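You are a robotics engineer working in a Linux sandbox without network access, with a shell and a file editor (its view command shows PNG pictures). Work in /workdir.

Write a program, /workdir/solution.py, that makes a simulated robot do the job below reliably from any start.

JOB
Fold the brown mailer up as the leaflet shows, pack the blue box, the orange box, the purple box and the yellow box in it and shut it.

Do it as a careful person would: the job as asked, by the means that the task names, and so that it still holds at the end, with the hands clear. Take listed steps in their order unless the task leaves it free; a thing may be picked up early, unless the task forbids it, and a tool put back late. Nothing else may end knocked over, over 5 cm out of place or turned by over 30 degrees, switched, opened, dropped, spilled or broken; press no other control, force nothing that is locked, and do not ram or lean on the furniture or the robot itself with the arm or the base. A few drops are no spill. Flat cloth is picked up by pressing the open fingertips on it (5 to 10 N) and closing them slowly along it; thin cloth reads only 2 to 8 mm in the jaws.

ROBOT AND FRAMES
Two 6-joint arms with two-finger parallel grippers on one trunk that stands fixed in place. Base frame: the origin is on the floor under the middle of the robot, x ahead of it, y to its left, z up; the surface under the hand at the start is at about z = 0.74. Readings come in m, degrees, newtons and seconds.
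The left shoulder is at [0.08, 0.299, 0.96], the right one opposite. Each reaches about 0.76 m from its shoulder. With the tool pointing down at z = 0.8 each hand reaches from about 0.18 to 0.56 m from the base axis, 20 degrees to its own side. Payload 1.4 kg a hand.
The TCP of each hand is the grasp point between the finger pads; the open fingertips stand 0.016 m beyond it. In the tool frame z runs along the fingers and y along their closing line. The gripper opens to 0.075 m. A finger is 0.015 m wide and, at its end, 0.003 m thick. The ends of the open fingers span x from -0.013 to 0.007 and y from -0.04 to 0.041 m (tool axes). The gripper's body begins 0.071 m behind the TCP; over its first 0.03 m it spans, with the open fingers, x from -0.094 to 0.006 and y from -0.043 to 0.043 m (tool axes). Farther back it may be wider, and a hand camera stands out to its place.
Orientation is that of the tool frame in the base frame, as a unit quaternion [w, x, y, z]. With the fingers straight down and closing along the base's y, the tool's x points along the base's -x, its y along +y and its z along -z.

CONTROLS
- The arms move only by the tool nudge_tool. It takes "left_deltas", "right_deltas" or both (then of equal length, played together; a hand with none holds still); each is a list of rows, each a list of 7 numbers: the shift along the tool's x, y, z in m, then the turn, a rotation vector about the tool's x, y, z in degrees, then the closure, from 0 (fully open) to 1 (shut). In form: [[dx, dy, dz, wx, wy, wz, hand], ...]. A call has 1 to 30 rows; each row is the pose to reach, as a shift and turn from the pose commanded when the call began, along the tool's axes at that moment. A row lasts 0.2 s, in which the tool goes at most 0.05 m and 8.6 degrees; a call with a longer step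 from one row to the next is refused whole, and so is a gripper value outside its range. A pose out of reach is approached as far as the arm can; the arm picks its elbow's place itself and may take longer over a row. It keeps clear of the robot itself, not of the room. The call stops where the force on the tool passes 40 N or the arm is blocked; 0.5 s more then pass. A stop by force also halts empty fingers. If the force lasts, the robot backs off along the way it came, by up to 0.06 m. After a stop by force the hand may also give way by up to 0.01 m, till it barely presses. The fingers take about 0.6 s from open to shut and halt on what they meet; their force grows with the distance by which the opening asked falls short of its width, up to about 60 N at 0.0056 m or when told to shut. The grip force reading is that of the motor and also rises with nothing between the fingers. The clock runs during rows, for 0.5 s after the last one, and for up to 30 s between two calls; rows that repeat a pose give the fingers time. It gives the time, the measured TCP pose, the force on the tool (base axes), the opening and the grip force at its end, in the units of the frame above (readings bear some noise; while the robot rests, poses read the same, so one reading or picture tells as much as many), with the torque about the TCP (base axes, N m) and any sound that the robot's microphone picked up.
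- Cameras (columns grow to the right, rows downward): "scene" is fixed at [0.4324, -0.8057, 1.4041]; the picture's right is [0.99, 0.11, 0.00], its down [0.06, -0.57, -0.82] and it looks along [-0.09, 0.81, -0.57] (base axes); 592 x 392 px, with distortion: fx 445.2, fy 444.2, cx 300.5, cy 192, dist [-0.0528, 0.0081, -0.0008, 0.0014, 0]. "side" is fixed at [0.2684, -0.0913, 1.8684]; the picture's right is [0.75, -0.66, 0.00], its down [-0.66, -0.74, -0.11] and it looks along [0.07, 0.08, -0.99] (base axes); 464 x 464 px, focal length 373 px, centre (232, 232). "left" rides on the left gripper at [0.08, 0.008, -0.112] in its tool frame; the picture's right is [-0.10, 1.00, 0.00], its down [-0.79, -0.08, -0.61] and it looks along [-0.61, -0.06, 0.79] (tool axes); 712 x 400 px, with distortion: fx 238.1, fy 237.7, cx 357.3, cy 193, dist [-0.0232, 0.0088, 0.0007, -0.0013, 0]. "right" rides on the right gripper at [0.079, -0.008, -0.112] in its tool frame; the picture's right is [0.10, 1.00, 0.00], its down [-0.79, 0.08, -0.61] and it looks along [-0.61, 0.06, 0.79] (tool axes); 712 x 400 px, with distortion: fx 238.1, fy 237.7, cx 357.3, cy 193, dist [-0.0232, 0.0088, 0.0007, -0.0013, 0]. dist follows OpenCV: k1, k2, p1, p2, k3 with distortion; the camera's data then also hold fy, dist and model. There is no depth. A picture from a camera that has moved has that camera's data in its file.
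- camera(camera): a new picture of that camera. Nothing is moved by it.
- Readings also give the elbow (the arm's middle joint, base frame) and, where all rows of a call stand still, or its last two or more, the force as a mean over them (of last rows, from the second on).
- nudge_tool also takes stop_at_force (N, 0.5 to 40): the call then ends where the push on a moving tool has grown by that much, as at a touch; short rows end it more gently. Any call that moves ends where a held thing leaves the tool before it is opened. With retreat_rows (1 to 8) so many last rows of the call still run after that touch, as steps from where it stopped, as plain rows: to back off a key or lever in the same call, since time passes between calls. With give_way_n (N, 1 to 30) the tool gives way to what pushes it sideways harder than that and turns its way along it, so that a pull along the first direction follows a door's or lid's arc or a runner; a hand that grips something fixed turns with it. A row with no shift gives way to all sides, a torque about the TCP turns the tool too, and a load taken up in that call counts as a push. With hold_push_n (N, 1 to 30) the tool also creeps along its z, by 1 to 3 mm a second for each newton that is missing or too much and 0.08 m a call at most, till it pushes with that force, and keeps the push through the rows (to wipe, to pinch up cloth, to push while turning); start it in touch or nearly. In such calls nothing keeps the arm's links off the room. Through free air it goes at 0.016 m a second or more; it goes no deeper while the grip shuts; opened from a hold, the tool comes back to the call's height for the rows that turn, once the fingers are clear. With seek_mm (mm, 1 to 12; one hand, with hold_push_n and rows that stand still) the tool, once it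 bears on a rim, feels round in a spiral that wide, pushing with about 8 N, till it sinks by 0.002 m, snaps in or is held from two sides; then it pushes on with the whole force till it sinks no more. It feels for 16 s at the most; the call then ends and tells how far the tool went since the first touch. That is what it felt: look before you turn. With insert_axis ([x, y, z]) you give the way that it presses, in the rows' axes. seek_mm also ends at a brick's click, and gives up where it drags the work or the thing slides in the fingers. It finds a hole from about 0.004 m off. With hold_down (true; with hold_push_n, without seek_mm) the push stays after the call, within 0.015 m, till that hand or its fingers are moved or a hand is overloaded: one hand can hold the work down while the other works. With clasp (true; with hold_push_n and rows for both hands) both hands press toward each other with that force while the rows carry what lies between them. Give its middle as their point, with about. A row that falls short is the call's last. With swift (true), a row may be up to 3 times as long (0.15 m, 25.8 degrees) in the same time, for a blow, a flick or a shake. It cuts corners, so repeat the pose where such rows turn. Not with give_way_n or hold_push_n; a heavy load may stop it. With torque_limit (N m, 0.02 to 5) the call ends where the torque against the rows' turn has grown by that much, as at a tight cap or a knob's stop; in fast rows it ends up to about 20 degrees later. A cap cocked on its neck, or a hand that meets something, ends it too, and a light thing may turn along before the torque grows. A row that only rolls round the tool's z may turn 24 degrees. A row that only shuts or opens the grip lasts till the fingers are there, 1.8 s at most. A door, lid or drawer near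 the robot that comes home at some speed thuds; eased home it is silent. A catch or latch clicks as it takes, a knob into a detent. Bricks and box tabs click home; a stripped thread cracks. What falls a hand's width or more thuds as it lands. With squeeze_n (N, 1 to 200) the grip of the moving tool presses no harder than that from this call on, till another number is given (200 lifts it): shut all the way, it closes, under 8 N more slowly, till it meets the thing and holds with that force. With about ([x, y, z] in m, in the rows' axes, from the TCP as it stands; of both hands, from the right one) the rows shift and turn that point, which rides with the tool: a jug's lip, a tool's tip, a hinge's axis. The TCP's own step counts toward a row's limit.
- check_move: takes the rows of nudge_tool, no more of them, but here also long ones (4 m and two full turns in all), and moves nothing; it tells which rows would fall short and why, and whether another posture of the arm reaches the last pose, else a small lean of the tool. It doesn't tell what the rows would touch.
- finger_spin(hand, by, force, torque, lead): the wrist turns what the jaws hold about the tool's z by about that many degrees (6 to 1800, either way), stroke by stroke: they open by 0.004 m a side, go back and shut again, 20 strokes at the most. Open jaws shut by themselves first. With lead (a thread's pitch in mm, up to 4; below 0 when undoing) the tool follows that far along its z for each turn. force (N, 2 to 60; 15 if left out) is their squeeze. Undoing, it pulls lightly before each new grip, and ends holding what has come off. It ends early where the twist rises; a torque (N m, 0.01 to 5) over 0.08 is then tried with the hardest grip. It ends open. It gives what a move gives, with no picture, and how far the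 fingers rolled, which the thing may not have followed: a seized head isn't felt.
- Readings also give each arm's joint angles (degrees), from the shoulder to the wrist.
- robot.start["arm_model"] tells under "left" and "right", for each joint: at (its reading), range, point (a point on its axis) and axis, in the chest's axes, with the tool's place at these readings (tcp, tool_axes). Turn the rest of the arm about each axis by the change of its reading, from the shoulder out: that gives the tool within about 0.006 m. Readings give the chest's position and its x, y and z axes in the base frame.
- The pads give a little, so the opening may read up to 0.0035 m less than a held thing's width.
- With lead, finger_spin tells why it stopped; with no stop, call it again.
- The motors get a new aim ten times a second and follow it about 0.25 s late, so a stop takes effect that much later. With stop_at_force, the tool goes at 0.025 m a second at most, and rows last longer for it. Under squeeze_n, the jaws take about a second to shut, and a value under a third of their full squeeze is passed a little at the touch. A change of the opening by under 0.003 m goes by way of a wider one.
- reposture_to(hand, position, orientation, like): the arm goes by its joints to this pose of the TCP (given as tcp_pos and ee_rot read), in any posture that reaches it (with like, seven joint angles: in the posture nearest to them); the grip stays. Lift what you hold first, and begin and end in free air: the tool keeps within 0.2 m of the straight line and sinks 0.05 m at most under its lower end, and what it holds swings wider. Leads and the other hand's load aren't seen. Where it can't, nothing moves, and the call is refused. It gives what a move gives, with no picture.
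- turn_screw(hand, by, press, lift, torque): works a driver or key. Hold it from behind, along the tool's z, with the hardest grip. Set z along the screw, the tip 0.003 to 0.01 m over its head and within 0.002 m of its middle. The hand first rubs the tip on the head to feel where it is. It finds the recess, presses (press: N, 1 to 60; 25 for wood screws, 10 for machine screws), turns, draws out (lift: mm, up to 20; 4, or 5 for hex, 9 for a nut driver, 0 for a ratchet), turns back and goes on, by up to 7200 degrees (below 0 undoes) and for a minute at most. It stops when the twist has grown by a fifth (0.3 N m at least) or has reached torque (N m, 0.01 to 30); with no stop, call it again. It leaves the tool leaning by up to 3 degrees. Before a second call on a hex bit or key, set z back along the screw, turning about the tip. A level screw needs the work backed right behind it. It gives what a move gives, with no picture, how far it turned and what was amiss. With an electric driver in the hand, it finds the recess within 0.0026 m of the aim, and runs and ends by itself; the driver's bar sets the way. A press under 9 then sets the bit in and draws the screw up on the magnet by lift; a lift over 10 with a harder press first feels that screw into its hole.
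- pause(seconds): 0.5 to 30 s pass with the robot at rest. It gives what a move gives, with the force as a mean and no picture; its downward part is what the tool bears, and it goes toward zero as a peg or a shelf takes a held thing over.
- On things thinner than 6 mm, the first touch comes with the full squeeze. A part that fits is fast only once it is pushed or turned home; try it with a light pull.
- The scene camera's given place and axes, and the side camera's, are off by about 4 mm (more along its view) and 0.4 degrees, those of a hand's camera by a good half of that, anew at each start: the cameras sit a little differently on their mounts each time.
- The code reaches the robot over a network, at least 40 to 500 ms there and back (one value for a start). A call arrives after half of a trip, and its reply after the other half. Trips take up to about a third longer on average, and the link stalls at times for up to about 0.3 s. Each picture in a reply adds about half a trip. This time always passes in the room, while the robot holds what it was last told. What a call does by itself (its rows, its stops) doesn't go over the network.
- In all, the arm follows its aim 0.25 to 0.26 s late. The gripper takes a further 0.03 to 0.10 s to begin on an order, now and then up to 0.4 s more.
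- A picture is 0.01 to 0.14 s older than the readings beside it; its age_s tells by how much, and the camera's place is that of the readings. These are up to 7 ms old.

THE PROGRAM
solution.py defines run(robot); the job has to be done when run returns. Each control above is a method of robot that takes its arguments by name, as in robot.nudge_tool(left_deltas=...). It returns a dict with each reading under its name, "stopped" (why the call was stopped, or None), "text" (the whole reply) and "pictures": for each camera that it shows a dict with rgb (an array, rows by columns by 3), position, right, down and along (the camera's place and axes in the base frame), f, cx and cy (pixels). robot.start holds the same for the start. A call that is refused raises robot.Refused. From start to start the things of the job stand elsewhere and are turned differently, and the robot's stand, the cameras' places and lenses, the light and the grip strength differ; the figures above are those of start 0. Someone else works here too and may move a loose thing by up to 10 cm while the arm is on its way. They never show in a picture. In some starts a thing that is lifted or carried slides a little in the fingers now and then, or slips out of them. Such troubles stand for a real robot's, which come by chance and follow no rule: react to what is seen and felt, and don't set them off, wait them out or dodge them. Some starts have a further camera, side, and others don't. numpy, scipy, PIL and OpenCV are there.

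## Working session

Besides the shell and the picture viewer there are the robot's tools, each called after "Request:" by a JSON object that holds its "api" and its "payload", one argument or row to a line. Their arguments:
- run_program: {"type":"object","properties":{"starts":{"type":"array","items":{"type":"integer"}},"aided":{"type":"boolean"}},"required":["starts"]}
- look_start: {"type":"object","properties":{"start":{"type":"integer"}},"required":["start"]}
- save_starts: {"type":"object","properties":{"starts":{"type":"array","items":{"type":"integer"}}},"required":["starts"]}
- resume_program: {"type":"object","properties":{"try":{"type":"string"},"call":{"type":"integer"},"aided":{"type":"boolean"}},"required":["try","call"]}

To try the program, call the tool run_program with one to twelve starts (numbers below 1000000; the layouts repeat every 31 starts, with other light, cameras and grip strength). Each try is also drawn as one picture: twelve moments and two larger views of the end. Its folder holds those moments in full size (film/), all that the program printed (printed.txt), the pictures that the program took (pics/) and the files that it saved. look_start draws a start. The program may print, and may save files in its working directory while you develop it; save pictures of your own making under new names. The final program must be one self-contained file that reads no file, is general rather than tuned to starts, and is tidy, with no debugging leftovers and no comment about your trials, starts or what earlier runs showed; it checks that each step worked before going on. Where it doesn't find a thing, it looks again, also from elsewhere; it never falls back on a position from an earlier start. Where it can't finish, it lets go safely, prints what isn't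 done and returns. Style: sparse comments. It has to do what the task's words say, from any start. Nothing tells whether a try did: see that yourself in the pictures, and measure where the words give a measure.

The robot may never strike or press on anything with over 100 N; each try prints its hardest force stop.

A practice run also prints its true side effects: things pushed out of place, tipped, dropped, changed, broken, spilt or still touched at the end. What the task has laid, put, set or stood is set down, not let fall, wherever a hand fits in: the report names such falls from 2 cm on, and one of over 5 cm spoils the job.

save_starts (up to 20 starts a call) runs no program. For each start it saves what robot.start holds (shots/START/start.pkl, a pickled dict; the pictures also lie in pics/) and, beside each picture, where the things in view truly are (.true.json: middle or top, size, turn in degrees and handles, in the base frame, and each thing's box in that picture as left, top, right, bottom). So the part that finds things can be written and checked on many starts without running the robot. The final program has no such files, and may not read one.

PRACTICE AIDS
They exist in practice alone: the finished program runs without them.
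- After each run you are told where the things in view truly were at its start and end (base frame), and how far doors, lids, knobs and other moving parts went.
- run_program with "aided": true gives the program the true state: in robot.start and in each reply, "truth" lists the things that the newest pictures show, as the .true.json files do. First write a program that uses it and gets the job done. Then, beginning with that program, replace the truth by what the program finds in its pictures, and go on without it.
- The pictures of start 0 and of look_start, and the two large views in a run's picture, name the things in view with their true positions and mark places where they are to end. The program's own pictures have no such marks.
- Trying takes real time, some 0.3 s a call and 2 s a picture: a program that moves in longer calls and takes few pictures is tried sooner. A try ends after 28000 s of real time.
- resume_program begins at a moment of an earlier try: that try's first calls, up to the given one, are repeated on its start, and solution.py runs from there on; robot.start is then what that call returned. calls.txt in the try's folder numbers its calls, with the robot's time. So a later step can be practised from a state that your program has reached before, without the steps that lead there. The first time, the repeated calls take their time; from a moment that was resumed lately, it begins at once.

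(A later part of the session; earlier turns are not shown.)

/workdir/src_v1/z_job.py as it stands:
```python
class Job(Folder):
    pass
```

```bash
cd /workdir && ./fl 096_start0 221 232 130; ./fl 096_start0 242 249 130; ./fl 096_start0 261 267 100;  echo; ./fl 096_start8 209 218 130; for n in 1 2 3 5 6 9; do echo "# $n $(grep -m1 fold_front runs/096_start$n/dev.txt)"; awk '/-- fold_front/{f=1} f&&/^[0-9]/{print; if(++c==8) exit}' runs/096_start$n/full.txt | sed -n '5,7p' | cut -c1-110; done; grep fold_flap runs/096_start[28]/dev.txt
```

```text
221 R(67 8 14.4)e(1 0 0)F(-1 0 2)g0 
222 R(65 6 5.9)e(-1 -2 0)F(0 1 7)g0 
223 R(65 6 6.3)e(-1 -2 0)F(-1 2 16)g0 
224 L(-62 -119 24.3)e(0 -2 -1)F(1 -1 2)g45 
225 L(-61 -52 38.3)e(1 -20 1)F(-1 -10 3)g45 F95
226 L(-62 -46 38.6)e(0 -17 3)F(0 -3 2)g14 M(1 10 1 y-1) F100 stopped in row 7 (left hand): the held thing left the tool; the comma
227 L(-64 -55 37.9)e(-2 -26 2)F(0 0 -1)g11 R(62 11 9.8)e(-4 3 4)F(1 1 4)g0 M(0 13 1 y-2) F85 stopped in row 12 (left hand): the he
228 L(-65 -33 33.6)e(-3 -4 -2)F(0 -6 2)g11 R(64 6 5.5)e(-2 -2 -1)F(-1 2 18)g0 F112
229 L(-63 -25 29.6)e(-1 -9 12)F(0 -9 31)g16 F127
231 L(-63 -62 89.3)e(-1 8 -3)F(-1 -1 -3)g45 BL82 F76
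232 R(68 5 80.0)e(2 -3 -6)F(0 0 -2)g0 
242 R(64 6 15.4)e(-2 -2 1)F(0 0 2)g0 M(1 7 1 y0) 
243 R(63 5 5.8)e(-3 -3 0)F(-1 0 7)g0 
244 R(62 6 6.6)e(-4 -2 1)F(-1 2 15)g0 
245 L(-61 -89 45.8)e(1 -2 -1)F(1 0 1)g45 
246 L(-60 -27 39.1)e(2 5 2)F(-1 -8 2)g46 F130
247 L(-58 -19 38.4)e(4 10 3)F(-1 -1 3)g11 F136 lfe-5 rfe-5
248 L(-53 -16 36.7)e(9 1 19)F(1 1 4)g12 F147 lfe-32 rfe-32 stops so far: 1, the hardest at 40 N stopped in row 13 (right hand): th
261 R(64 6 6.1)e(-2 -2 0)F(0 2 14)g0  stops so far: 1, the hardest at 40 N
262 L(-60 -81 41.8)e(2 -1 0)F(-1 0 2)g44  stops so far: 1, the hardest at 40 N
263 L(-61 -30 36.4)e(1 1 -1)F(0 -8 2)g45 F130 lbe-42 stops so far: 1, the hardest at 40 N
264 L(-61 -11 38.4)e(1 18 3)F(0 2 2)g12 M(1 8 1 y0) F142 lfe-21 rfe-21 stops so far: 1, the hardest 
265 L(-60 -2 25.2)e(2 15 7)F(1 -6 24)g13 F162 lfe-79 rfe-79 stops so far: 1, the hardest at 40 N
267 L(-62 -71 90.1)e(0 -1 -2)F(0 -1 -2)g44 F97 lfe-45 rfe-45 stops so far: 1, the hardest at 40 N

209 R(66 6 4.9)e(0 -2 -1)F(0 -1 7)g0 
210 R(67 7 4.8)e(1 -1 -1)F(-2 1 14)g0 
211 L(-62 -118 23.2)e(0 -1 -1)F(0 0 2)g45 
212 L(-63 -50 38.2)e(-1 -18 1)F(-1 -7 3)g46 F94
213 L(-62 -46 38.8)e(0 -17 3)F(-1 -4 1)g14 M(-2 16 1 y-3) F97 stopped in row 7 (left hand): the held thing left the tool; the comm
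214 L(-64 -25 33.5)e(-2 4 -2)F(0 -6 5)g13 R(66 8 4.4)e(0 0 -2)F(-1 0 16)g0 M(-3 19 1 y-4) F121
215 L(-61 -16 28.4)e(1 1 11)F(0 -6 28)g16 F138 lfe-6 rfe-6
217 L(-63 -61 88.1)e(-1 10 -4)F(-1 0 -2)g45 BL82 F83 lfe0 rfe-0
218 R(68 4 78.6)e(2 -4 -7)F(0 1 -3)g0 
# 1 233 fold_front M(-1 0 -2) F95 lfe-42 rfe-42
228 L(-61 -52 38.5)e(1 -20 2)F(-1 -10 3)g45 M(0 0 1 y-1) F95
229 L(-60 -31 36.1)e(2 -2 0)F(0 -2 4)g12 M(0 3 1 y-2) F123
230 L(-60 -19 27.9)e(2 -3 10)F(-1 -9 29)g15 F145 lfe-22 rfe-22
# 2 230 fold_front M(-3 2 -2) F96 lfe-45 rfe-45
225 L(-62 -47 40.7)e(0 -16 4)F(-2 -9 4)g45 F101
226 L(-61 -25 36.3)e(1 4 1)F(1 1 2)g11 M(-1 4 1 y-2) F131 ro0
227 L(-60 -11 21.9)e(2 5 4)F(0 -5 24)g14 F161 lfe-75 rfe-75
# 3 262 fold_front M(-3 -4 -1) F96 lfe-45 rfe-45
257 L(-60 -51 39.2)e(2 -19 2)F(-3 -10 4)g46 F97
258 L(-60 -26 34.4)e(2 3 -1)F(0 1 3)g12 M(-1 -1 1 y-1) F132
259 L(-60 -12 20.8)e(2 4 3)F(0 -7 24)g14 F161 lfe-76 rfe-76
# 5 230 fold_front M(1 4 -1) F96 lfe-44 rfe-44
225 L(-62 -50 40.2)e(0 -18 3)F(-1 -9 4)g45 M(3 6 1 y-1) F99
226 L(-61 -30 34.9)e(1 -1 -1)F(0 -1 3)g12 F129 lo0
227 L(-60 -20 25.8)e(2 -4 8)F(0 -5 28)g15 F150 lfe-36 rfe-36
# 6 230 fold_front M(-2 11 -3) F96 lfe-43 rfe-43
225 L(-62 -47 39.7)e(0 -16 3)F(-1 -11 5)g46 M(0 10 1 y-1) F99
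226 L(-63 -26 36.9)e(-1 3 1)F(-1 0 2)g12 M(0 13 1 y-3) F126
227 L(-60 -14 27.6)e(2 2 10)F(0 -5 28)g15 F148 lfe-30 rfe-30
# 9 230 fold_front M(1 4 -2) F96 lfe-44 rfe-44
225 L(-62 -53 38.7)e(0 -21 2)F(-3 -10 6)g46 F98
226 L(-61 -29 36.3)e(1 0 1)F(-1 0 4)g12 M(2 6 1 y-2) F127
227 L(-61 -17 26.8)e(1 0 9)F(0 -6 28)g15 F149 lfe-34 rfe-34
runs/096_start2/dev.txt:416 fold_flap -1 M(-3 -1 0) B83 L-21 T70
runs/096_start2/dev.txt:433 fold_flap -1 M(-4 1 -1) L-43 T75
runs/096_start8/dev.txt:426 fold_flap -1 M(-3 9 0) B83 L-21 T69 rbe90
runs/096_start8/dev.txt:443 fold_flap -1 M(-3 9 -1) L-42 T73
```

```bash
cd /workdir && ls && wc -l src/*.py exp/*.py && cat build.py && cat src/z_job.py
```

```text
all
an
ang.py
blk.py
build.py
dry.py
ev.py
exp
fit0.py
fit1.py
fit2.py
fit3.py
fit4.py
fl
fm
full.txt
geo.py
lg
lib.py
mont.py
pics
rect.py
runs
sh.py
shots
solution.py
src
src_v1
start0
t1.py
t10.py
t11.py
t12.py
t13.py
t14.py
t15.py
t2.py
t3.py
t4.py
t5.py
t6.py
t7.py
t8.py
t9.py
t_loc.py
t_top.py
v
    57 src/a_head.py
    61 src/b_chain.py
    49 src/base0.py
   107 src/c_model.py
   432 src/d_vision.py
   107 src/dev.py
   215 src/e_rig.py
   351 src/f_fold.py
   238 src/g_carry.py
    29 src/kin0.py
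   227 src/z_job.py
    41 exp/common.py
    10 exp/d1.py
    21 exp/e1.py
    20 exp/e10.py
    18 exp/e11.py
    15 exp/e12.py
    17 exp/e13.py
    15 exp/e14.py
    21 exp/e15.py
    23 exp/e16.py
    53 exp/e17.py
    63 exp/e18.py
    20 exp/e19.py
    27 exp/e2.py
    29 exp/e20.py
    17 exp/e21.py
    10 exp/e22.py
    15 exp/e23.py
    20 exp/e24.py
    10 exp/e25.py
     6 exp/e26.py
     9 exp/e27.py
     6 exp/e28.py
    16 exp/e29.py
    25 exp/e3.py
    14 exp/e4.py
    14 exp/e5.py
    13 exp/e6.py
    11 exp/e7.py
    19 exp/e8.py
    11 exp/e9.py
     5 exp/j1.py
    10 exp/j2.py
    19 exp/j3.py
     5 exp/j4.py
    13 exp/r1.py
    10 exp/r2.py
    10 exp/w1.py
    11 exp/w2.py
  2565 total
import sys,glob,pickle,base64
exp=sys.argv[1]
src=''.join(open(f).read() for f in sorted(glob.glob('src/?_*.py')))
if exp=='final':
    open('solution.py','w').write(src.rstrip()+'\n');sys.exit()
state=None
if len(sys.argv)>2:
    ms=[]
    for p,k in zip(sys.argv[2::2],sys.argv[3::2]):
      for d in glob.glob('runs/'+p+('' if 'start' in p else '*')):
        m=pickle.load(open(d+'/log.pkl','rb'))[1].get(k)
        if m: ms.append(m); print(d,'call',m[0])
    state=base64.b64encode(pickle.dumps(ms)).decode()
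src+=open('src/dev.py').read()+open('exp/common.py').read()+open(f'exp/{exp}.py').read()+f'\ndef run(robot):\n    dev_run(robot,globals().get("Job",Rig),body,{state!r})\n'
compile(src,'solution.py','exec');open('solution.py','w').write(src)


# ---------------------------------------------------------------- the job

CALIBRATION = [(0.37, 0.13, 0.12, -80, 0, 10), (0.41, 0.11, 0.08, 0, 25), (0.42, 0.11, 0.08, 45, 18, -18),
               (0.39, 0.09, 0.06, -80, 10, 42), (0.41, 0.13, 0.07, -45, 30)]


class Job(Packer):
    tray_done = False

    def find_blank(self, views):
        pose, score = locate_blank(views)
        self.belief.reset(self.belief.part["pose"], pose, [0.012, 0.012, 0.06])
        return self.belief.absorb(views)

    def follow_blank(self, views):
        """Fits the flat blank where it was; finds it anew if it has been moved."""
        x, P = self.belief.x.copy(), self.belief.P.copy()
        if self.belief.absorb(views) < 0.45:
            self.belief.x, self.belief.P = x, P
            self.find_blank(views + self.views(*[name for name in self.fixed if name not in [v.name for v in views]]))

    def survey(self):
        """Finds everything; the blank's outline, seen from many postures, also calibrates arms and cameras."""
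        pairs, gaps = [], []
        self.anchor()
        for stand in SURVEY:
            self.both(lambda s: [above(s, *stand)])
            pairs.append(self.views(-1, 1, *([] if pairs else self.fixed)))
            gaps.append([arm.gap for arm in self.arm.values()])
        for i in (0, 1):
            self.belief.see_fingers([views[i] for views in pairs], [gap[i] for gap in gaps])
        self.find_blank(pairs[0])
        for views in pairs[1:]:
            self.follow_blank(views)
        wide, close = sum(pairs, []), []
        for stand in CALIBRATION:
            self.both(lambda s: [above(s, *stand, gap=0)])
            close += self.views(-1, 1)
            self.follow_blank(close[-2:])
        for view in wide + close:
            self.belief.seat(view)
        self.leaflet = find_leaflet([view for view in wide + close if view.name in HANDS])
        for name in self.spot(BOXES, wide):
            self.search(name)

    def make_room(self):
        for name in sorted(BOXES, key=lambda name: -abs(self.boxes[name][1])):
            for _ in range(4):
                if abs(self.boxes[name][1]) > 0.42 and 0.3 < self.boxes[name][0] < 0.51:
                    break
                self.both(lambda s: [self.aside(s)])
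                self.park(self.pick(name), name)

    def square_blank(self):
        """Slides the blank in front of the robot, lid away, short of the leaflet."""
        far = min(self.leaflet[abs(self.leaflet[:, 1]) < 0.09, 0], default=1)
        goal = vec(np.clip(far - 0.275, 0.32, 0.392) + MIDDLE[1], 0, 0)
        nearest = min(0.3, 0.04 + self.belief.shape().place(EDGE_OWNER, EDGE_POINT)[:, 0].min())
        for _ in range(10):
            self.both(lambda s: [above(s, 0.37, 0.2, 0.15, -75, 5)])
            self.find_blank(self.views(-1, 1, *self.fixed))
            shift = (goal - self.belief.shape().place(0, MIDDLE)) * [1, 1, 0]
            if abs(shift[0]) < 0.007 and abs(shift[1]) < 0.015 and abs(self.skew()) < 3:
                return
            twist = -self.skew()
            if abs(twist) > 45:
                shift[0] += min(0, far - 0.25 - goal[0])
                twist -= 20 * np.sign(twist)
            tries = (self.cage(a * shift, b * twist, nearest) for b in np.linspace(1, 0, 11) for a in (1, 0.5))
            ways = next(filter(None, tries), None)
            if not ways:
                break
            self.drag(ways)
        raise Failed("the blank would not slide into place")

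    def fit(self, views, *creases):
        """Fits the mailer to pictures; gives the angles of these creases, whatever was expected of them."""
        belief, fits = self.belief, []
        silhouette = Silhouette(views, belief)
        belief.loosen(8, 3)
        x, P = belief.x, belief.P
        for moved in (False, True):
            belief.x, belief.P = x.copy(), P.copy()
            if moved:
                silhouette.relocate()
            silhouette.seesaw()
            for i, name in enumerate(creases):
                silhouette.gauge(name, creases[i + 1:])
            fits.append((belief.absorb(views), moved, belief.x, belief.P))
            if fits[-1][0] > 0.65:
                break
        self.agreement, _, belief.x, belief.P = max(fits)
        return [belief.angle(name) for name in creases]

    def observe(self, *creases):
        views = []
        for stand in (self.lookout, self.facing if self.tray_done else self.hover):
            self.both(lambda s: [self.hover(s), stand(s)])
            views += self.views(-1, 1)
            self.anchor()
        self.both(lambda s: [self.hover(s)])
        return self.fit(views, *creases)

    def expect(self, spread, angles):
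        for name, angle in angles.items():
            self.belief.expect(name, angle, spread)

    def attempt(self, move, *arguments):
        try:
            move(*arguments)
        except Failed:
            self.let_go()

    def insist(self, creases, fold, *arguments):
        """Repeats a fold till the pictures show it. Each crease has its usual and its least angle."""
        for _ in range(4):
            self.attempt(fold, *arguments)
            self.expect(5, {name: usual for name, (usual, _) in creases.items()})
            self.observe(*[name for name, (_, least) in creases.items() if least])
            short = [name for name, (_, least) in creases.items() if least and self.belief.angle(name) < least]
            if not short:
                return
        raise Failed(f"the crease {short[0]} does not stay folded")

    def place_at(self, x, slack=0.008):
        for _ in range(3):
            at, y, _ = self.belief["pose"]
            if abs(at - x) > slack or abs(y) > 0.025 or abs(self.skew()) > 4:
                self.attempt(self.carry, x)
                self.observe()

    def make_handles(self):
        for s in (1, -1):
            self.expect(3, {("inner", s): 3})
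            self.insist({("top", s): (49, 35)}, self.raise_inner, s)

    def raise_walls(self):
        self.expect(4, {("top", 1): 56, ("top", -1): 56, ("inner", 1): 6, ("inner", -1): 6})
        self.insist({"front": (33, 12), "back": (14, 7)}, self.break_walls)
        self.insist({"back": (31, 24)}, self.lift_lid)
        self.place_at(0.395, 0.015)
        self.insist({"back": (82, 72), ("back ear", 1): (-44, -90), ("back ear", -1): (-44, -90), "lid": (0, None),
                     ("top", 1): (50, None)}, self.fold_back)
        self.expect(4, {("top", 1): 55})
        self.place_at(0.418)
        self.insist({"front": (96, 88), ("front ear", 1): (-44, -90), ("front ear", -1): (-44, -90)}, self.fold_front)

    def tuck_ears(self, s):
        self.brace(-s)
        for name in ("back ear", "front ear"):
            if self.belief.angle((name, s)) < 70:
                self.fold_ear(s, name)
        self.unpin(-s)

    def fold_ears(self):
        for s in (1, -1):
            self.place_at(0.402)
            self.insist({("front ear", s): (86, 70), ("back ear", s): (86, 70), "front": (84, None), "back": (85, None)},
                        self.tuck_ears, s)
        self.insist({"front": (92, 80), "back": (92, 80)}, self.square_walls)

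    def close_side(self, s):
        self.pin_base(-s, 50)
        if self.belief.angle(("outer", s)) < 30:
            self.raise_outer(s)
        self.roll_side(s)
        self.unpin(-s)

    def roll_sides(self):
        for s in (-1, 1):
            self.heard = ""
            self.insist({("outer", s): (90, 80), ("top", s): (82, None), ("inner", s): (98, None),
                         "front": (91, None), "back": (90, None)}, self.close_side, s)
            self.expect(1, {("outer", s): 89.6, ("top", s): 82, ("inner", s): 98,
                            ("front ear", s): 90, ("back ear", s): 90})
            if self.heard.count("click") < 2:
                self.press_side(s)

    def fold_lid(self):
        self.tray_done = True
        for s in (1, -1):
            self.insist({("wing", s): (89, 81), "lid": (0, None)}, self.fold_wing, s)
        self.insist({"back": (84, None), "lid": (-20, -90), "flap": (68, 50)}, self.fold_flap, -1)

    def stow(self, name):
        s = self.pick(name)
        held = self.arm[s].pose().opened(0)
        lean = -np.degrees(np.arcsin(held.R[2, 0]))
        if not suits_packing(s, held.R) or self.arm[s].gap > BOXES[name][0][1] + 8:
            return self.park(s, name)
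        middle = (box_centre(name, self.boxes[name]) - held.p) @ held.R
        self.go(s, held.shifted(0.045 * Z), self.at(s, 230, -15, self.local(held.p)[2] + 45, 0, lean), step=18)
        if self.holds(s, name):
            self.fit(self.views(-s, *self.fixed))
            if self.lower_in(s, name, middle * [1, 0, 1], lean):
                return self.boxes.pop(name)
        if self.holds(s, name):
            self.go(s, held.shifted(0.045 * Z), step=18)
            self.set_down(s, held, 14)
        self.observe()

    def pack(self):
        for name in SLOTS:
            for _ in range(5):
                if name in self.boxes:
                    self.stow(name)
                    self.both(lambda s: [self.hover(s)], squeeze_n=200)
            if name in self.boxes:
                raise Failed(f"the {name} box would not go in")
        self.observe()

    def close_lid(self):
        if self.lid_rise() < 12:
            self.go(-1, self.on_lid(-1, 30, 0, 55))
            return self.seat_lid(-1)
        self.pin_wall(1)
        if self.lid_rise() > 70:
            self.lower_lid(-1)
        self.tuck_flap(-1)
        self.press_lid(-1)
        self.seat_lid(-1)
        self.unpin(1)

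    def shut(self):
        self.insist({"back": (90, None), "lid": (90, 85), "flap": (89, None)}, self.close_lid)
```

```bash
cd /workdir && cat src/f_fold.py
```

```text
# ---------------------------------------------------------------- folding moves

class Folder(Rig):
    """The single folds. Each one bends its crease well past the angle wanted, since the card springs back."""

    def hold(self, seconds):
        self.robot.pause(seconds=seconds)

    def hover(self, s):
        return self.at(s, 185, -25, 110, -70, 15, 0, 50)

    def lookout(self, s):
        return self.at(s, 160, -10, 165, 0, 28, 0, OPEN)

    def facing(self, s):
        return self.at(s, 97, -45, 130, -90, 18, 6, OPEN)

    def inset(self):
        """How far toward the lid the hands must work for their cameras to clear the chest."""
        return np.clip((0.362 - self.belief["pose"][0]) / MM, 0, 36)

    def pin(self, s, u, v, hand, force=18):
        def at(w, down=0):
            return self.at(s, u, v, w, *hand, push=(0, 0, -down))
        self.go(s, at(85), at(14))
        self.go(s, at(3), at(6, force / 2), step=4)
        self.go(s, at(6, force))

    def unpin(self, s):
        goal = self.arm[s].goal
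        self.go(s, goal.shifted(0 * Z), goal.shifted(0.08 * Z), step=15)

    def let_go(self):
        """Opens the hands a little and takes them up and out to the sides."""
        def way(s):
            pose = self.arm[s].pose()
            pose = pose.opened(min(OPEN, pose.gap + 12))
            u, _, w = self.local(pose.p)
            raised = pose.shifted(np.clip(100 - w, 20, 100) * MM * Z)
            return [pose, pose, raised, raised.shifted(-s * max(0, 190 - s * u) * MM * Y)]
        for _ in range(3):
            with suppress(Failed):
                return self.both(way, step=12, squeeze_n=200)

    def prise(self, s):
        """Lifts an inner wall by friction on its edge till it stays ajar, then works the fingertip under it."""
        def at(u, w, inward=0, up=0, tilt=8):
            return self.at(s, u, self.inset(), w, -90, np.interp(tilt, [30, 62], [24, 10]), tilt, 40, 1,
                           push=(-inward, 0, up))

        def touch():
            self.go(s, at(227, 12))
            self.go(s, at(226, 7), at(226, 1), at(226, 1.5, 0, -3), at(218, 1.5, 5.5, -3), step=4)
            return self.fingertip(s)[0]
        for _ in range(5):
            edge = touch()
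            self.go(s, at(edge, 4, 6), at(edge - 2, 20, 6.5, 0.5, 2), at(edge - 8, 33, 8.5, -2, -2), step=7, wait=12)
            self.go(s, at(edge - 1, 15, 4), at(edge, 11), at(226, 11), step=6)
            edge = touch()
            self.go(s, at(edge, 4, 6), at(edge - 1, 11, 5), step=5)
            self.go(s, at(edge - 2, 10, 4, 0, 26), at(edge - 5, 9, 3, 0, 44), swing=4)
            self.go(s, at(edge - 10, 8, 2, 0.5, 62), swing=4)
            self.go(s, at(198, 7, 1, 0.5, 62), step=4)
            if self.fingertip(s)[0] < edge - 8:
                return
            self.go(s, at(227, 20, 0, 0, 62))
        raise Failed("an inner wall would not come off the table")

    def raise_inner(self, s):
        """Bends an inner wall up at its outer crease, to serve as a handle."""
        def at(u, w, inward=0, up=0, tilt=55):
            return self.at(s, u, self.inset(), w, -90, 10, tilt, 32, 1, push=(-inward, 0, up))
        self.go(s, at(230, 70, tilt=10))
        self.pin(-s, -40, self.inset(), (-90, 12, 10), 18)
        self.prise(s)
        self.unpin(-s)
        self.pin(-s, -121, self.inset(), (-90, 10, 29), 12)
        self.go(s, *[at(*point) for point in ((196, 12, 2, 3, 62), (187, 19, 2, 3, 60), (177, 26, 3, 3), (166, 29, 4, 2),
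                                              (155, 28, 4.5, 1))], step=6)
        self.hold(3)
        self.go(s, at(175, 25), at(215, 20), at(230, 70, tilt=20), step=15)
        self.unpin(-s)

    def handle(self, s, lean, gap=0, w=22):
        return self.at(s, 159 + gap / 4, 0.4 * lean - 3 + self.inset() * lean / 38, w, -90, lean, gap / 3.5, gap)

    def take_handles(self, lean):
        self.both(lambda s: [self.handle(s, lean, 70), self.handle(s, lean)], wait=3)

    def rock(self, name, *stages, wait=0):
        """Tips the held blank over a crease. A stage is an angle and a shift ahead and up."""
        point, axis = self.crease(name)
        lean = -5 if name == "front" else 35
        self.both(lambda s: [self.handle(s, lean).turned(point, axis, -angle).shifted(vec(ahead, 0, up) * MM)
                             for angle, ahead, up in stages], wait=wait)

    def break_walls(self):
        """Lets the table bend the front and back walls far enough for a finger to get under them."""
        ahead = (0.465 - self.belief["pose"][0]) / MM
        self.both(lambda s: [self.handle(s, 0, 70, 80)])
        self.take_handles(-5)
        self.rock("front", (0, 0, 15), (30, ahead / 2, 45), (35, ahead, 40), (35, ahead, 0), (55, ahead, 0),
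                  (72, ahead, 0), wait=3)
        self.rock("front", (60, ahead, 30), (30, ahead / 2, 30), (0, 0, 15), (0, 0, 0))
        self.both(lambda s: [self.handle(s, -5, 70)])
        self.take_handles(35)
        self.rock("back", (30, -15, 0), (56, -30, 0), (30, -15, 0), (0, 0, 0))
        self.both(lambda s: [self.handle(s, 35, 70), self.handle(s, 25, 70, 85)])

    def pin_base(self, s, u=35):
        self.pin(s, u, -3, (-90, 27, 8, 30), 16)

    def brace(self, s, u=50):
        """Pins the floor and leans the fingers on the front wall, so that it can't tip inward."""
        self.pin(s, u, -20, (-65, 19, 4), 16)
        self.go(s, self.at(s, u, -20, 6, -65, 29, 4, push=(0, 0, -16)))

    def carry(self, x):
        """Lifts the mailer by its handles and sets it down square, x ahead of the robot."""
        self.both(lambda s: [self.handle(s, 30, 70, 80)])
        self.take_handles(30)
        held = {s: arm.pose().opened(0) for s, arm in self.arm.items()}
        origin, skew = vec(*self.belief["pose"][:2], 0), self.skew()
        moved = {s: pose.turned(origin, Z, -skew).shifted(x * X - origin) for s, pose in held.items()}
        self.both(lambda s: [held[s].shifted(0.012 * Z), moved[s].shifted(0.012 * Z), moved[s]], step=6, swing=2)
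        self.both(lambda s: [moved[s].opened(30)], wait=2)
        self.belief.x[:3] = x, 0, -np.pi / 2
        self.both(lambda s: [self.handle(s, 30, 70), self.handle(s, 30, 70, 80)])

    def skew(self):
        return wrap(np.degrees(self.belief["pose"][2]) + 90)

    def behind_lid(self, angle, u=64, force=0):
        radius = np.interp(angle, [50, 90, 135, 145], [176, 150, 70, 46])
        return self.at(-1, u, HALF_DEPTH + radius * cos(angle), 2 + radius * sin(angle), -90,
                       np.interp(angle, [15, 70], [25, 0]), np.interp(angle, [50, 125, 150], [60, 55, 28]),
                       push=(0, -force * sin(angle), force * cos(angle)))

    def lift_lid(self):
        """The right hand holds the blank down while the left one gets under the flap and sweeps the lid up."""
        at = self.behind_lid
        self.pin(1, 45, -12, (0, 16, 0, 30), 16)
        self.go(-1, self.at(-1, 180, 100, 100, -90, 20, 45), at(12, 150), at(4, 130), at(4))
        self.go(-1, *[at(angle, force=1.5) for angle in range(12, 83, 10)], at(60), at(35), at(35, 185), step=20)
        self.unpin(1)

    def fold_back(self):
        at = self.behind_lid
        self.pin(1, 139, -20, (-90, 18, 30), 16)
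        start = min(60, self.belief.angle("back") - 11)
        self.go(-1, at(start, 185), at(start))
        self.go(-1, *[at(angle, force=1.5) for angle in np.linspace(start + 6, 120, 9)], step=15)
        self.go(-1, at(135, force=3), at(145, force=8), step=10)
        self.go(-1, at(152, force=15), at(160, force=21), step=3)
        self.hold(10)
        self.go(-1, *[at(angle) for angle in range(145, 59, -10)], at(60, 185), step=15)
        self.ease_lid()
        self.unpin(1)

    def ease_lid(self, s=-1):
        """Tips the upright lid back a little, to make room for the wrists."""
        def at(u, v):
            return self.at(s, u, v, 135, -90, 25, 10)
        self.go(s, self.hover(s), at(150, -20), at(70, -10), at(70, 84), at(70, 20), self.hover(s), step=20)

    def fold_front(self):
        """One finger sweeps the wall over; the other hooks its edge, so that the first can't slide off."""
        def at(angle, inward=0, down=0, gap=45, clear=0, up=0):
            tilt = np.interp(angle, [20, 110], [33, 0])
            v, w = -55 * cos(angle) + 12 * sin(tilt), 55 * sin(angle) - 12 * cos(tilt)
            if angle > 80:
                radius = np.interp(angle, [110, 140], [37, 44])
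                v, w = -radius * cos(angle), radius * sin(angle)
            return self.at(-1, 62, v - HALF_DEPTH - 2 - clear, max(1, w) + 5 + up, 0, 30, -tilt, gap, -1,
                           push=(0, inward, -down))
        start = self.belief.angle("front")
        self.pin(1, 66, 8, (0, 25, -5), 20)
        self.go(-1, at(start, clear=20, up=70), at(start, clear=20, up=8), at(start, clear=18))
        self.go(-1, at(start, 2), *[at(angle, 3, -3 * cos(angle)) for angle in np.linspace(start, 130, 7)[1:]], step=8)
        self.go(-1, at(134, 5, 3), at(134, 4, 3, 11), wait=4)
        self.go(-1, at(150, 5, 12, 11), at(158, 6, 18, 12), at(163, 6, 23, 13), step=3)
        self.hold(10)
        self.go(-1, at(140, gap=20), at(115, clear=4), at(95, clear=10), at(95, clear=15, up=50), step=12)
        self.unpin(1)

    def nudge_front(self, start, end, force):
        def at(v, w=38, push=0):
            return self.at(-1, 80, v, w, 0, 38, -8, push=(0, push, 0))
        self.go(-1, at(start, 90), at(start))
        self.go(-1, at(end, push=force), at(start), step=8)
        self.go(-1, at(start, 90))

    def fold_ear(self, s, name):
        def at(angle, force=0, up=0, out=0):
            side = 1 if name == "back ear" else -1
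            radius = np.interp(angle, [-80, -60, 0, 60], [47, 41, 40, 36] if side > 0 else [50, 46, 36, 36])
            hand = (-90, np.interp(angle, [10, 45, 80], [-3, 14, 42]), np.interp(angle, [-45, -10, 20, 60], [38, 31, 32, 39])) if side > 0 else (
                0, 42, np.interp(angle, [-60, 0, 40, 110], [-18, -30, -25, -7]))
            return self.at(s, 100 + radius * cos(angle) + 5 * sin(angle) + out,
                           side * (57 - radius * sin(angle) + 5 * cos(angle)),
                           np.interp(angle, [0, 90], [20 + 2 * side, 27]) + up, *hand,
                           push=(-force * sin(angle), -side * force * cos(angle), 0))
        self.go(s, at(0, 0, 65, 35), at(-80, 0, 55, 38), at(-80, 0, 36, 14), at(-80, 0, 5, 10), at(-65))
        self.go(s, at(-45), at(-20, 0.5), *[at(angle, 1.5) for angle in range(0, 141, 20)], step=10)
        self.hold(5)
        self.go(s, at(110), at(80), at(55), at(50, 0, 60, 25), step=15)

    def square_walls(self):
        """Pushes the front and back walls upright again, till their ears stand on the floor."""
        at = self.behind_lid
        self.pin_base(1)
        self.go(-1, at(66, 185), at(66), at(80), at(98, force=1), at(80), at(68), at(68, 185), step=20)
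        self.go(-1, self.hover(-1))
        self.nudge_front(-88, -60, 3)
        self.unpin(1)

    def raise_outer(self, s):
        def at(angle, gap=0, force=0, up=0):
            return self.at(s, HALF_WIDTH + 55 * cos(angle) + 1, 6, 22 + 55 * sin(angle) + up, -90, 35, -angle / 9, gap,
                           push=(-force * sin(angle), 0, force * cos(angle)))
        self.go(s, self.handle(s, 35, 70, 80), self.handle(s, 35, 70))
        self.go(s, at(0), wait=3)
        self.go(s, *[at(angle, 0, 2.5) for angle in range(14, 85, 14)], step=8)
        self.hold(3)
        self.go(s, at(65), at(45))
        self.go(s, at(45, 50), at(45, 50, up=50))

    def roll_side(self, s):
        """One finger holds the outer wall upright while the other rolls the inner wall over the ears.

        Then they pinch lightly and stroke the inner wall down till its tabs click into their slots."""
        def at(u, w, gap=0, tilt=-4, inward=0, down=0):
            return self.at(s, u, 6, w, -90, np.interp(tilt, [25, 49], [34, 26]), tilt, gap, 1, push=(-inward, 0, -down))
        self.go(s, at(210, 85, 60, 49), at(205, 38, 60, 49))
        self.go(s, at(145, 32, 60, 49, 1), at(121, 36, 58, 49, 2), at(104, 42, 52, 32, 2.5, 1), at(104, 28, 44, 20, 2, 3),
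                step=8)
        rolled = self.fingertip(s)[2] < 38
        if rolled:
            self.go(s, at(104, 25, 26, 0, 1, 1), step=8)
        for squeeze in (10, 13, 8) if rolled else ():
            self.go(s, at(106, 24, 11), step=4, wait=3, squeeze_n=200)
            self.go(s, at(101, 24), wait=7, squeeze_n=squeeze)
            self.go(s, at(101, 22, down=squeeze), at(101, 19, down=squeeze + 7), step=1, wait=3)
            if self.heard.count("click") > 1:
                break
        self.go(s, at(101, self.fingertip(s)[2]))
        self.go(s, at(112, self.fingertip(s)[2], 28, 0), wait=2, squeeze_n=200)
        self.go(s, at(112, 85, 28, 0), step=15)

    def press_side(self, s):
        def at(w, force=0):
            return self.at(s, 98, 0, w, -25, 25, push=(0, 0, -force))
        self.go(s, at(85), at(68))
        self.go(s, at(58), at(60, 10), step=4)
        self.go(s, at(60, 26), wait=5)
        self.go(s, at(60), at(85))

    def twist_wing(self, s):
        """Turns a wing in a pinch, since a push would only tip the lid."""
        point, axis = self.crease(("wing", s))

        def at(angle, gap=0, out=0):
            return self.at(s, 112 + out, HALF_DEPTH, 122 + out / 2, 0, 36, 0, gap).turned(point, axis, angle)
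        self.go(s, at(0, 60, 50), at(0, 60))
        self.go(s, at(0), wait=3)
        self.go(s, *[at(angle) for angle in (22, 44, 66, 86, 66, 44)])
        self.go(s, at(44, 40), at(44, 40, 50))

    def crimp_wing(self, s):
        """One finger rolls the wing round to the lid's inside; the other ends behind the lid and backs it."""
        def at(u, v, gap=60, inward=0, ahead=0):
            return self.at(s, u, v, 110, 0, 58, 0, gap, -1, push=(-inward, ahead, 0))
        self.go(s, at(175, 44), at(135, 46))
        self.go(s, at(122, 39, 60, 1, -1), at(110, 28, 60, 2, -1.2), at(96, 23, 60, 2.5, -0.5), at(78, 26, 60, 2.2, 0.7),
                at(66, 35, 34, 1.2, 1.2), step=8)
        self.go(s, at(66, HALF_DEPTH - 9, 11), wait=5)
        self.go(s, at(68, 33, 40), at(84, 23), at(102, 21), at(175, 20), step=15)

    def fold_wing(self, s):
        before_wing = [self.at(-s, u, -40, 90, -90, 30, 3, 30) for u in (160, 28)]
        self.go(-s, *before_wing)
        self.pin(-s, 28, -8, (-90, 30, 3, 30), 17)
        if self.belief.angle(("wing", s)) < 30:
            self.twist_wing(s)
        self.crimp_wing(s)
        self.unpin(-s)
        self.go(-s, *before_wing[::-1])

    def pin_wall(self, s):
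        def at(w, down=0, u=100):
            return self.at(s, u, 0, w, -90, 15, 34, push=(0, 0, -down))
        self.go(s, at(100, u=150), at(70))
        self.go(s, at(60), at(62, 10), step=4)
        self.go(s, at(62, 20))

    def fold_flap(self, s, start=0):
        """Holds the flap and swings the lid back under it, which also opens the way for packing."""
        flap, lid = self.crease("flap"), self.crease("lid")

        def at(angle, back=0, gap=0, out=0):
            return self.at(s, 42, HALF_DEPTH, 186 + out, 0, 30, 0, gap).turned(*flap, angle).turned(*lid, -back)
        self.pin_wall(-s)
        self.go(s, self.at(s, 160, 30, 235, 0, 30, 0, 60), at(start, 0, 60, 48), at(start, 0, 60))
        self.go(s, at(start), wait=3)
        self.go(s, at(22, 2), at(45, 5), at(70, 20), at(95, 40), at(115, 55), at(132, 62), step=10)
        self.hold(5)
        self.go(s, at(100, 45), at(70, 30), step=10)
        self.go(s, at(70, 30, 40), at(70, 30, 40, 45))
        self.unpin(-s)

    def on_lid(self, s, rise, tilt, gap, force=0, radius=85, clear=2):
        """The rear fingertip on the lid's outside, the other one ahead of it over the flap."""
        return self.at(s, 15, HALF_DEPTH - radius * cos(rise) + clear * sin(rise),
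                       HEIGHT + 1.5 + radius * sin(rise) + clear * cos(rise), 0, 20, -tilt, gap, 1,
                       push=(0, -force * sin(rise), -force * cos(rise)))

    def on_flap(self, s, rise, bend, tilt, force=0, radius=30, clear=2):
        """The front fingertip on the flap's outside, pushing toward the lid's hinge."""
        v = LID * cos(rise) + radius * cos(rise - bend) - clear * sin(rise - bend)
        w = LID * sin(rise) + radius * sin(rise - bend) + clear * cos(rise - bend)
        return self.at(s, 15, HALF_DEPTH - v, HEIGHT + 1.5 + w, 0, 20, -tilt, 39, -1,
                       push=force * unit([0, v, -w]) - min(force, 1.5) * Z)

    def lower_lid(self, s):
        def at(rise, force=0, radius=88, clear=2):
            return self.on_lid(s, rise, np.interp(rise, [55, 116], [0, 18]), OPEN, force, radius, clear)
        rise = self.lid_rise()
        self.go(s, self.at(s, 160, 30, 220, 0, 25, 0, OPEN), at(rise, clear=35).shifted(0.07 * Z), at(rise, 0, 95, 35))
        self.go(s, at(100, 0, 90, 16), at(85, 1, 90, 8), *[at(rise, 1.5) for rise in (70, 55, 40, 25)], step=10)
        self.go(s, at(40), at(55), at(65), at(65).shifted(0.04 * Z), step=12)

    def lid_rise(self):
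        return 180 - self.belief.angle("back") - self.belief.angle("lid")

    def tuck_flap(self, s):
        self.go(s, self.on_flap(s, 68, 70, 0).shifted(0.03 * Z), self.on_flap(s, 68, 70, 0))
        self.go(s, *[self.on_flap(s, *stage) for stage in (
            (55, 70, 0), (44, 72, 6, 1), (38, 85, 12, 2), (35, 100, 18, 3.5), (34, 115, 23, 4.2), (27, 115, 30, 4.2),
            (19, 114, 37, 4.2))], step=4, swing=3)

    def press_lid(self, s):
        self.go(s, *[self.on_lid(s, rise, tilt, 55, force, 78) for rise, tilt, force in (
            (18, 28, 2), (16, 0, 2), (10, 0, 4), (4, 0, 5), (2, 0, 7), (13, 0, 0))], step=5, swing=4)

    def seat_lid(self, s):
        def at(rise, force=0):
            return self.on_lid(s, rise, 0, 55, force, 97)
        self.go(s, at(14), step=8)
        self.go(s, at(6, 3), at(0, 6), at(0, 9), step=3)
        self.hold(8)
        self.go(s, at(0), at(0).shifted(0.07 * Z), step=10)
```

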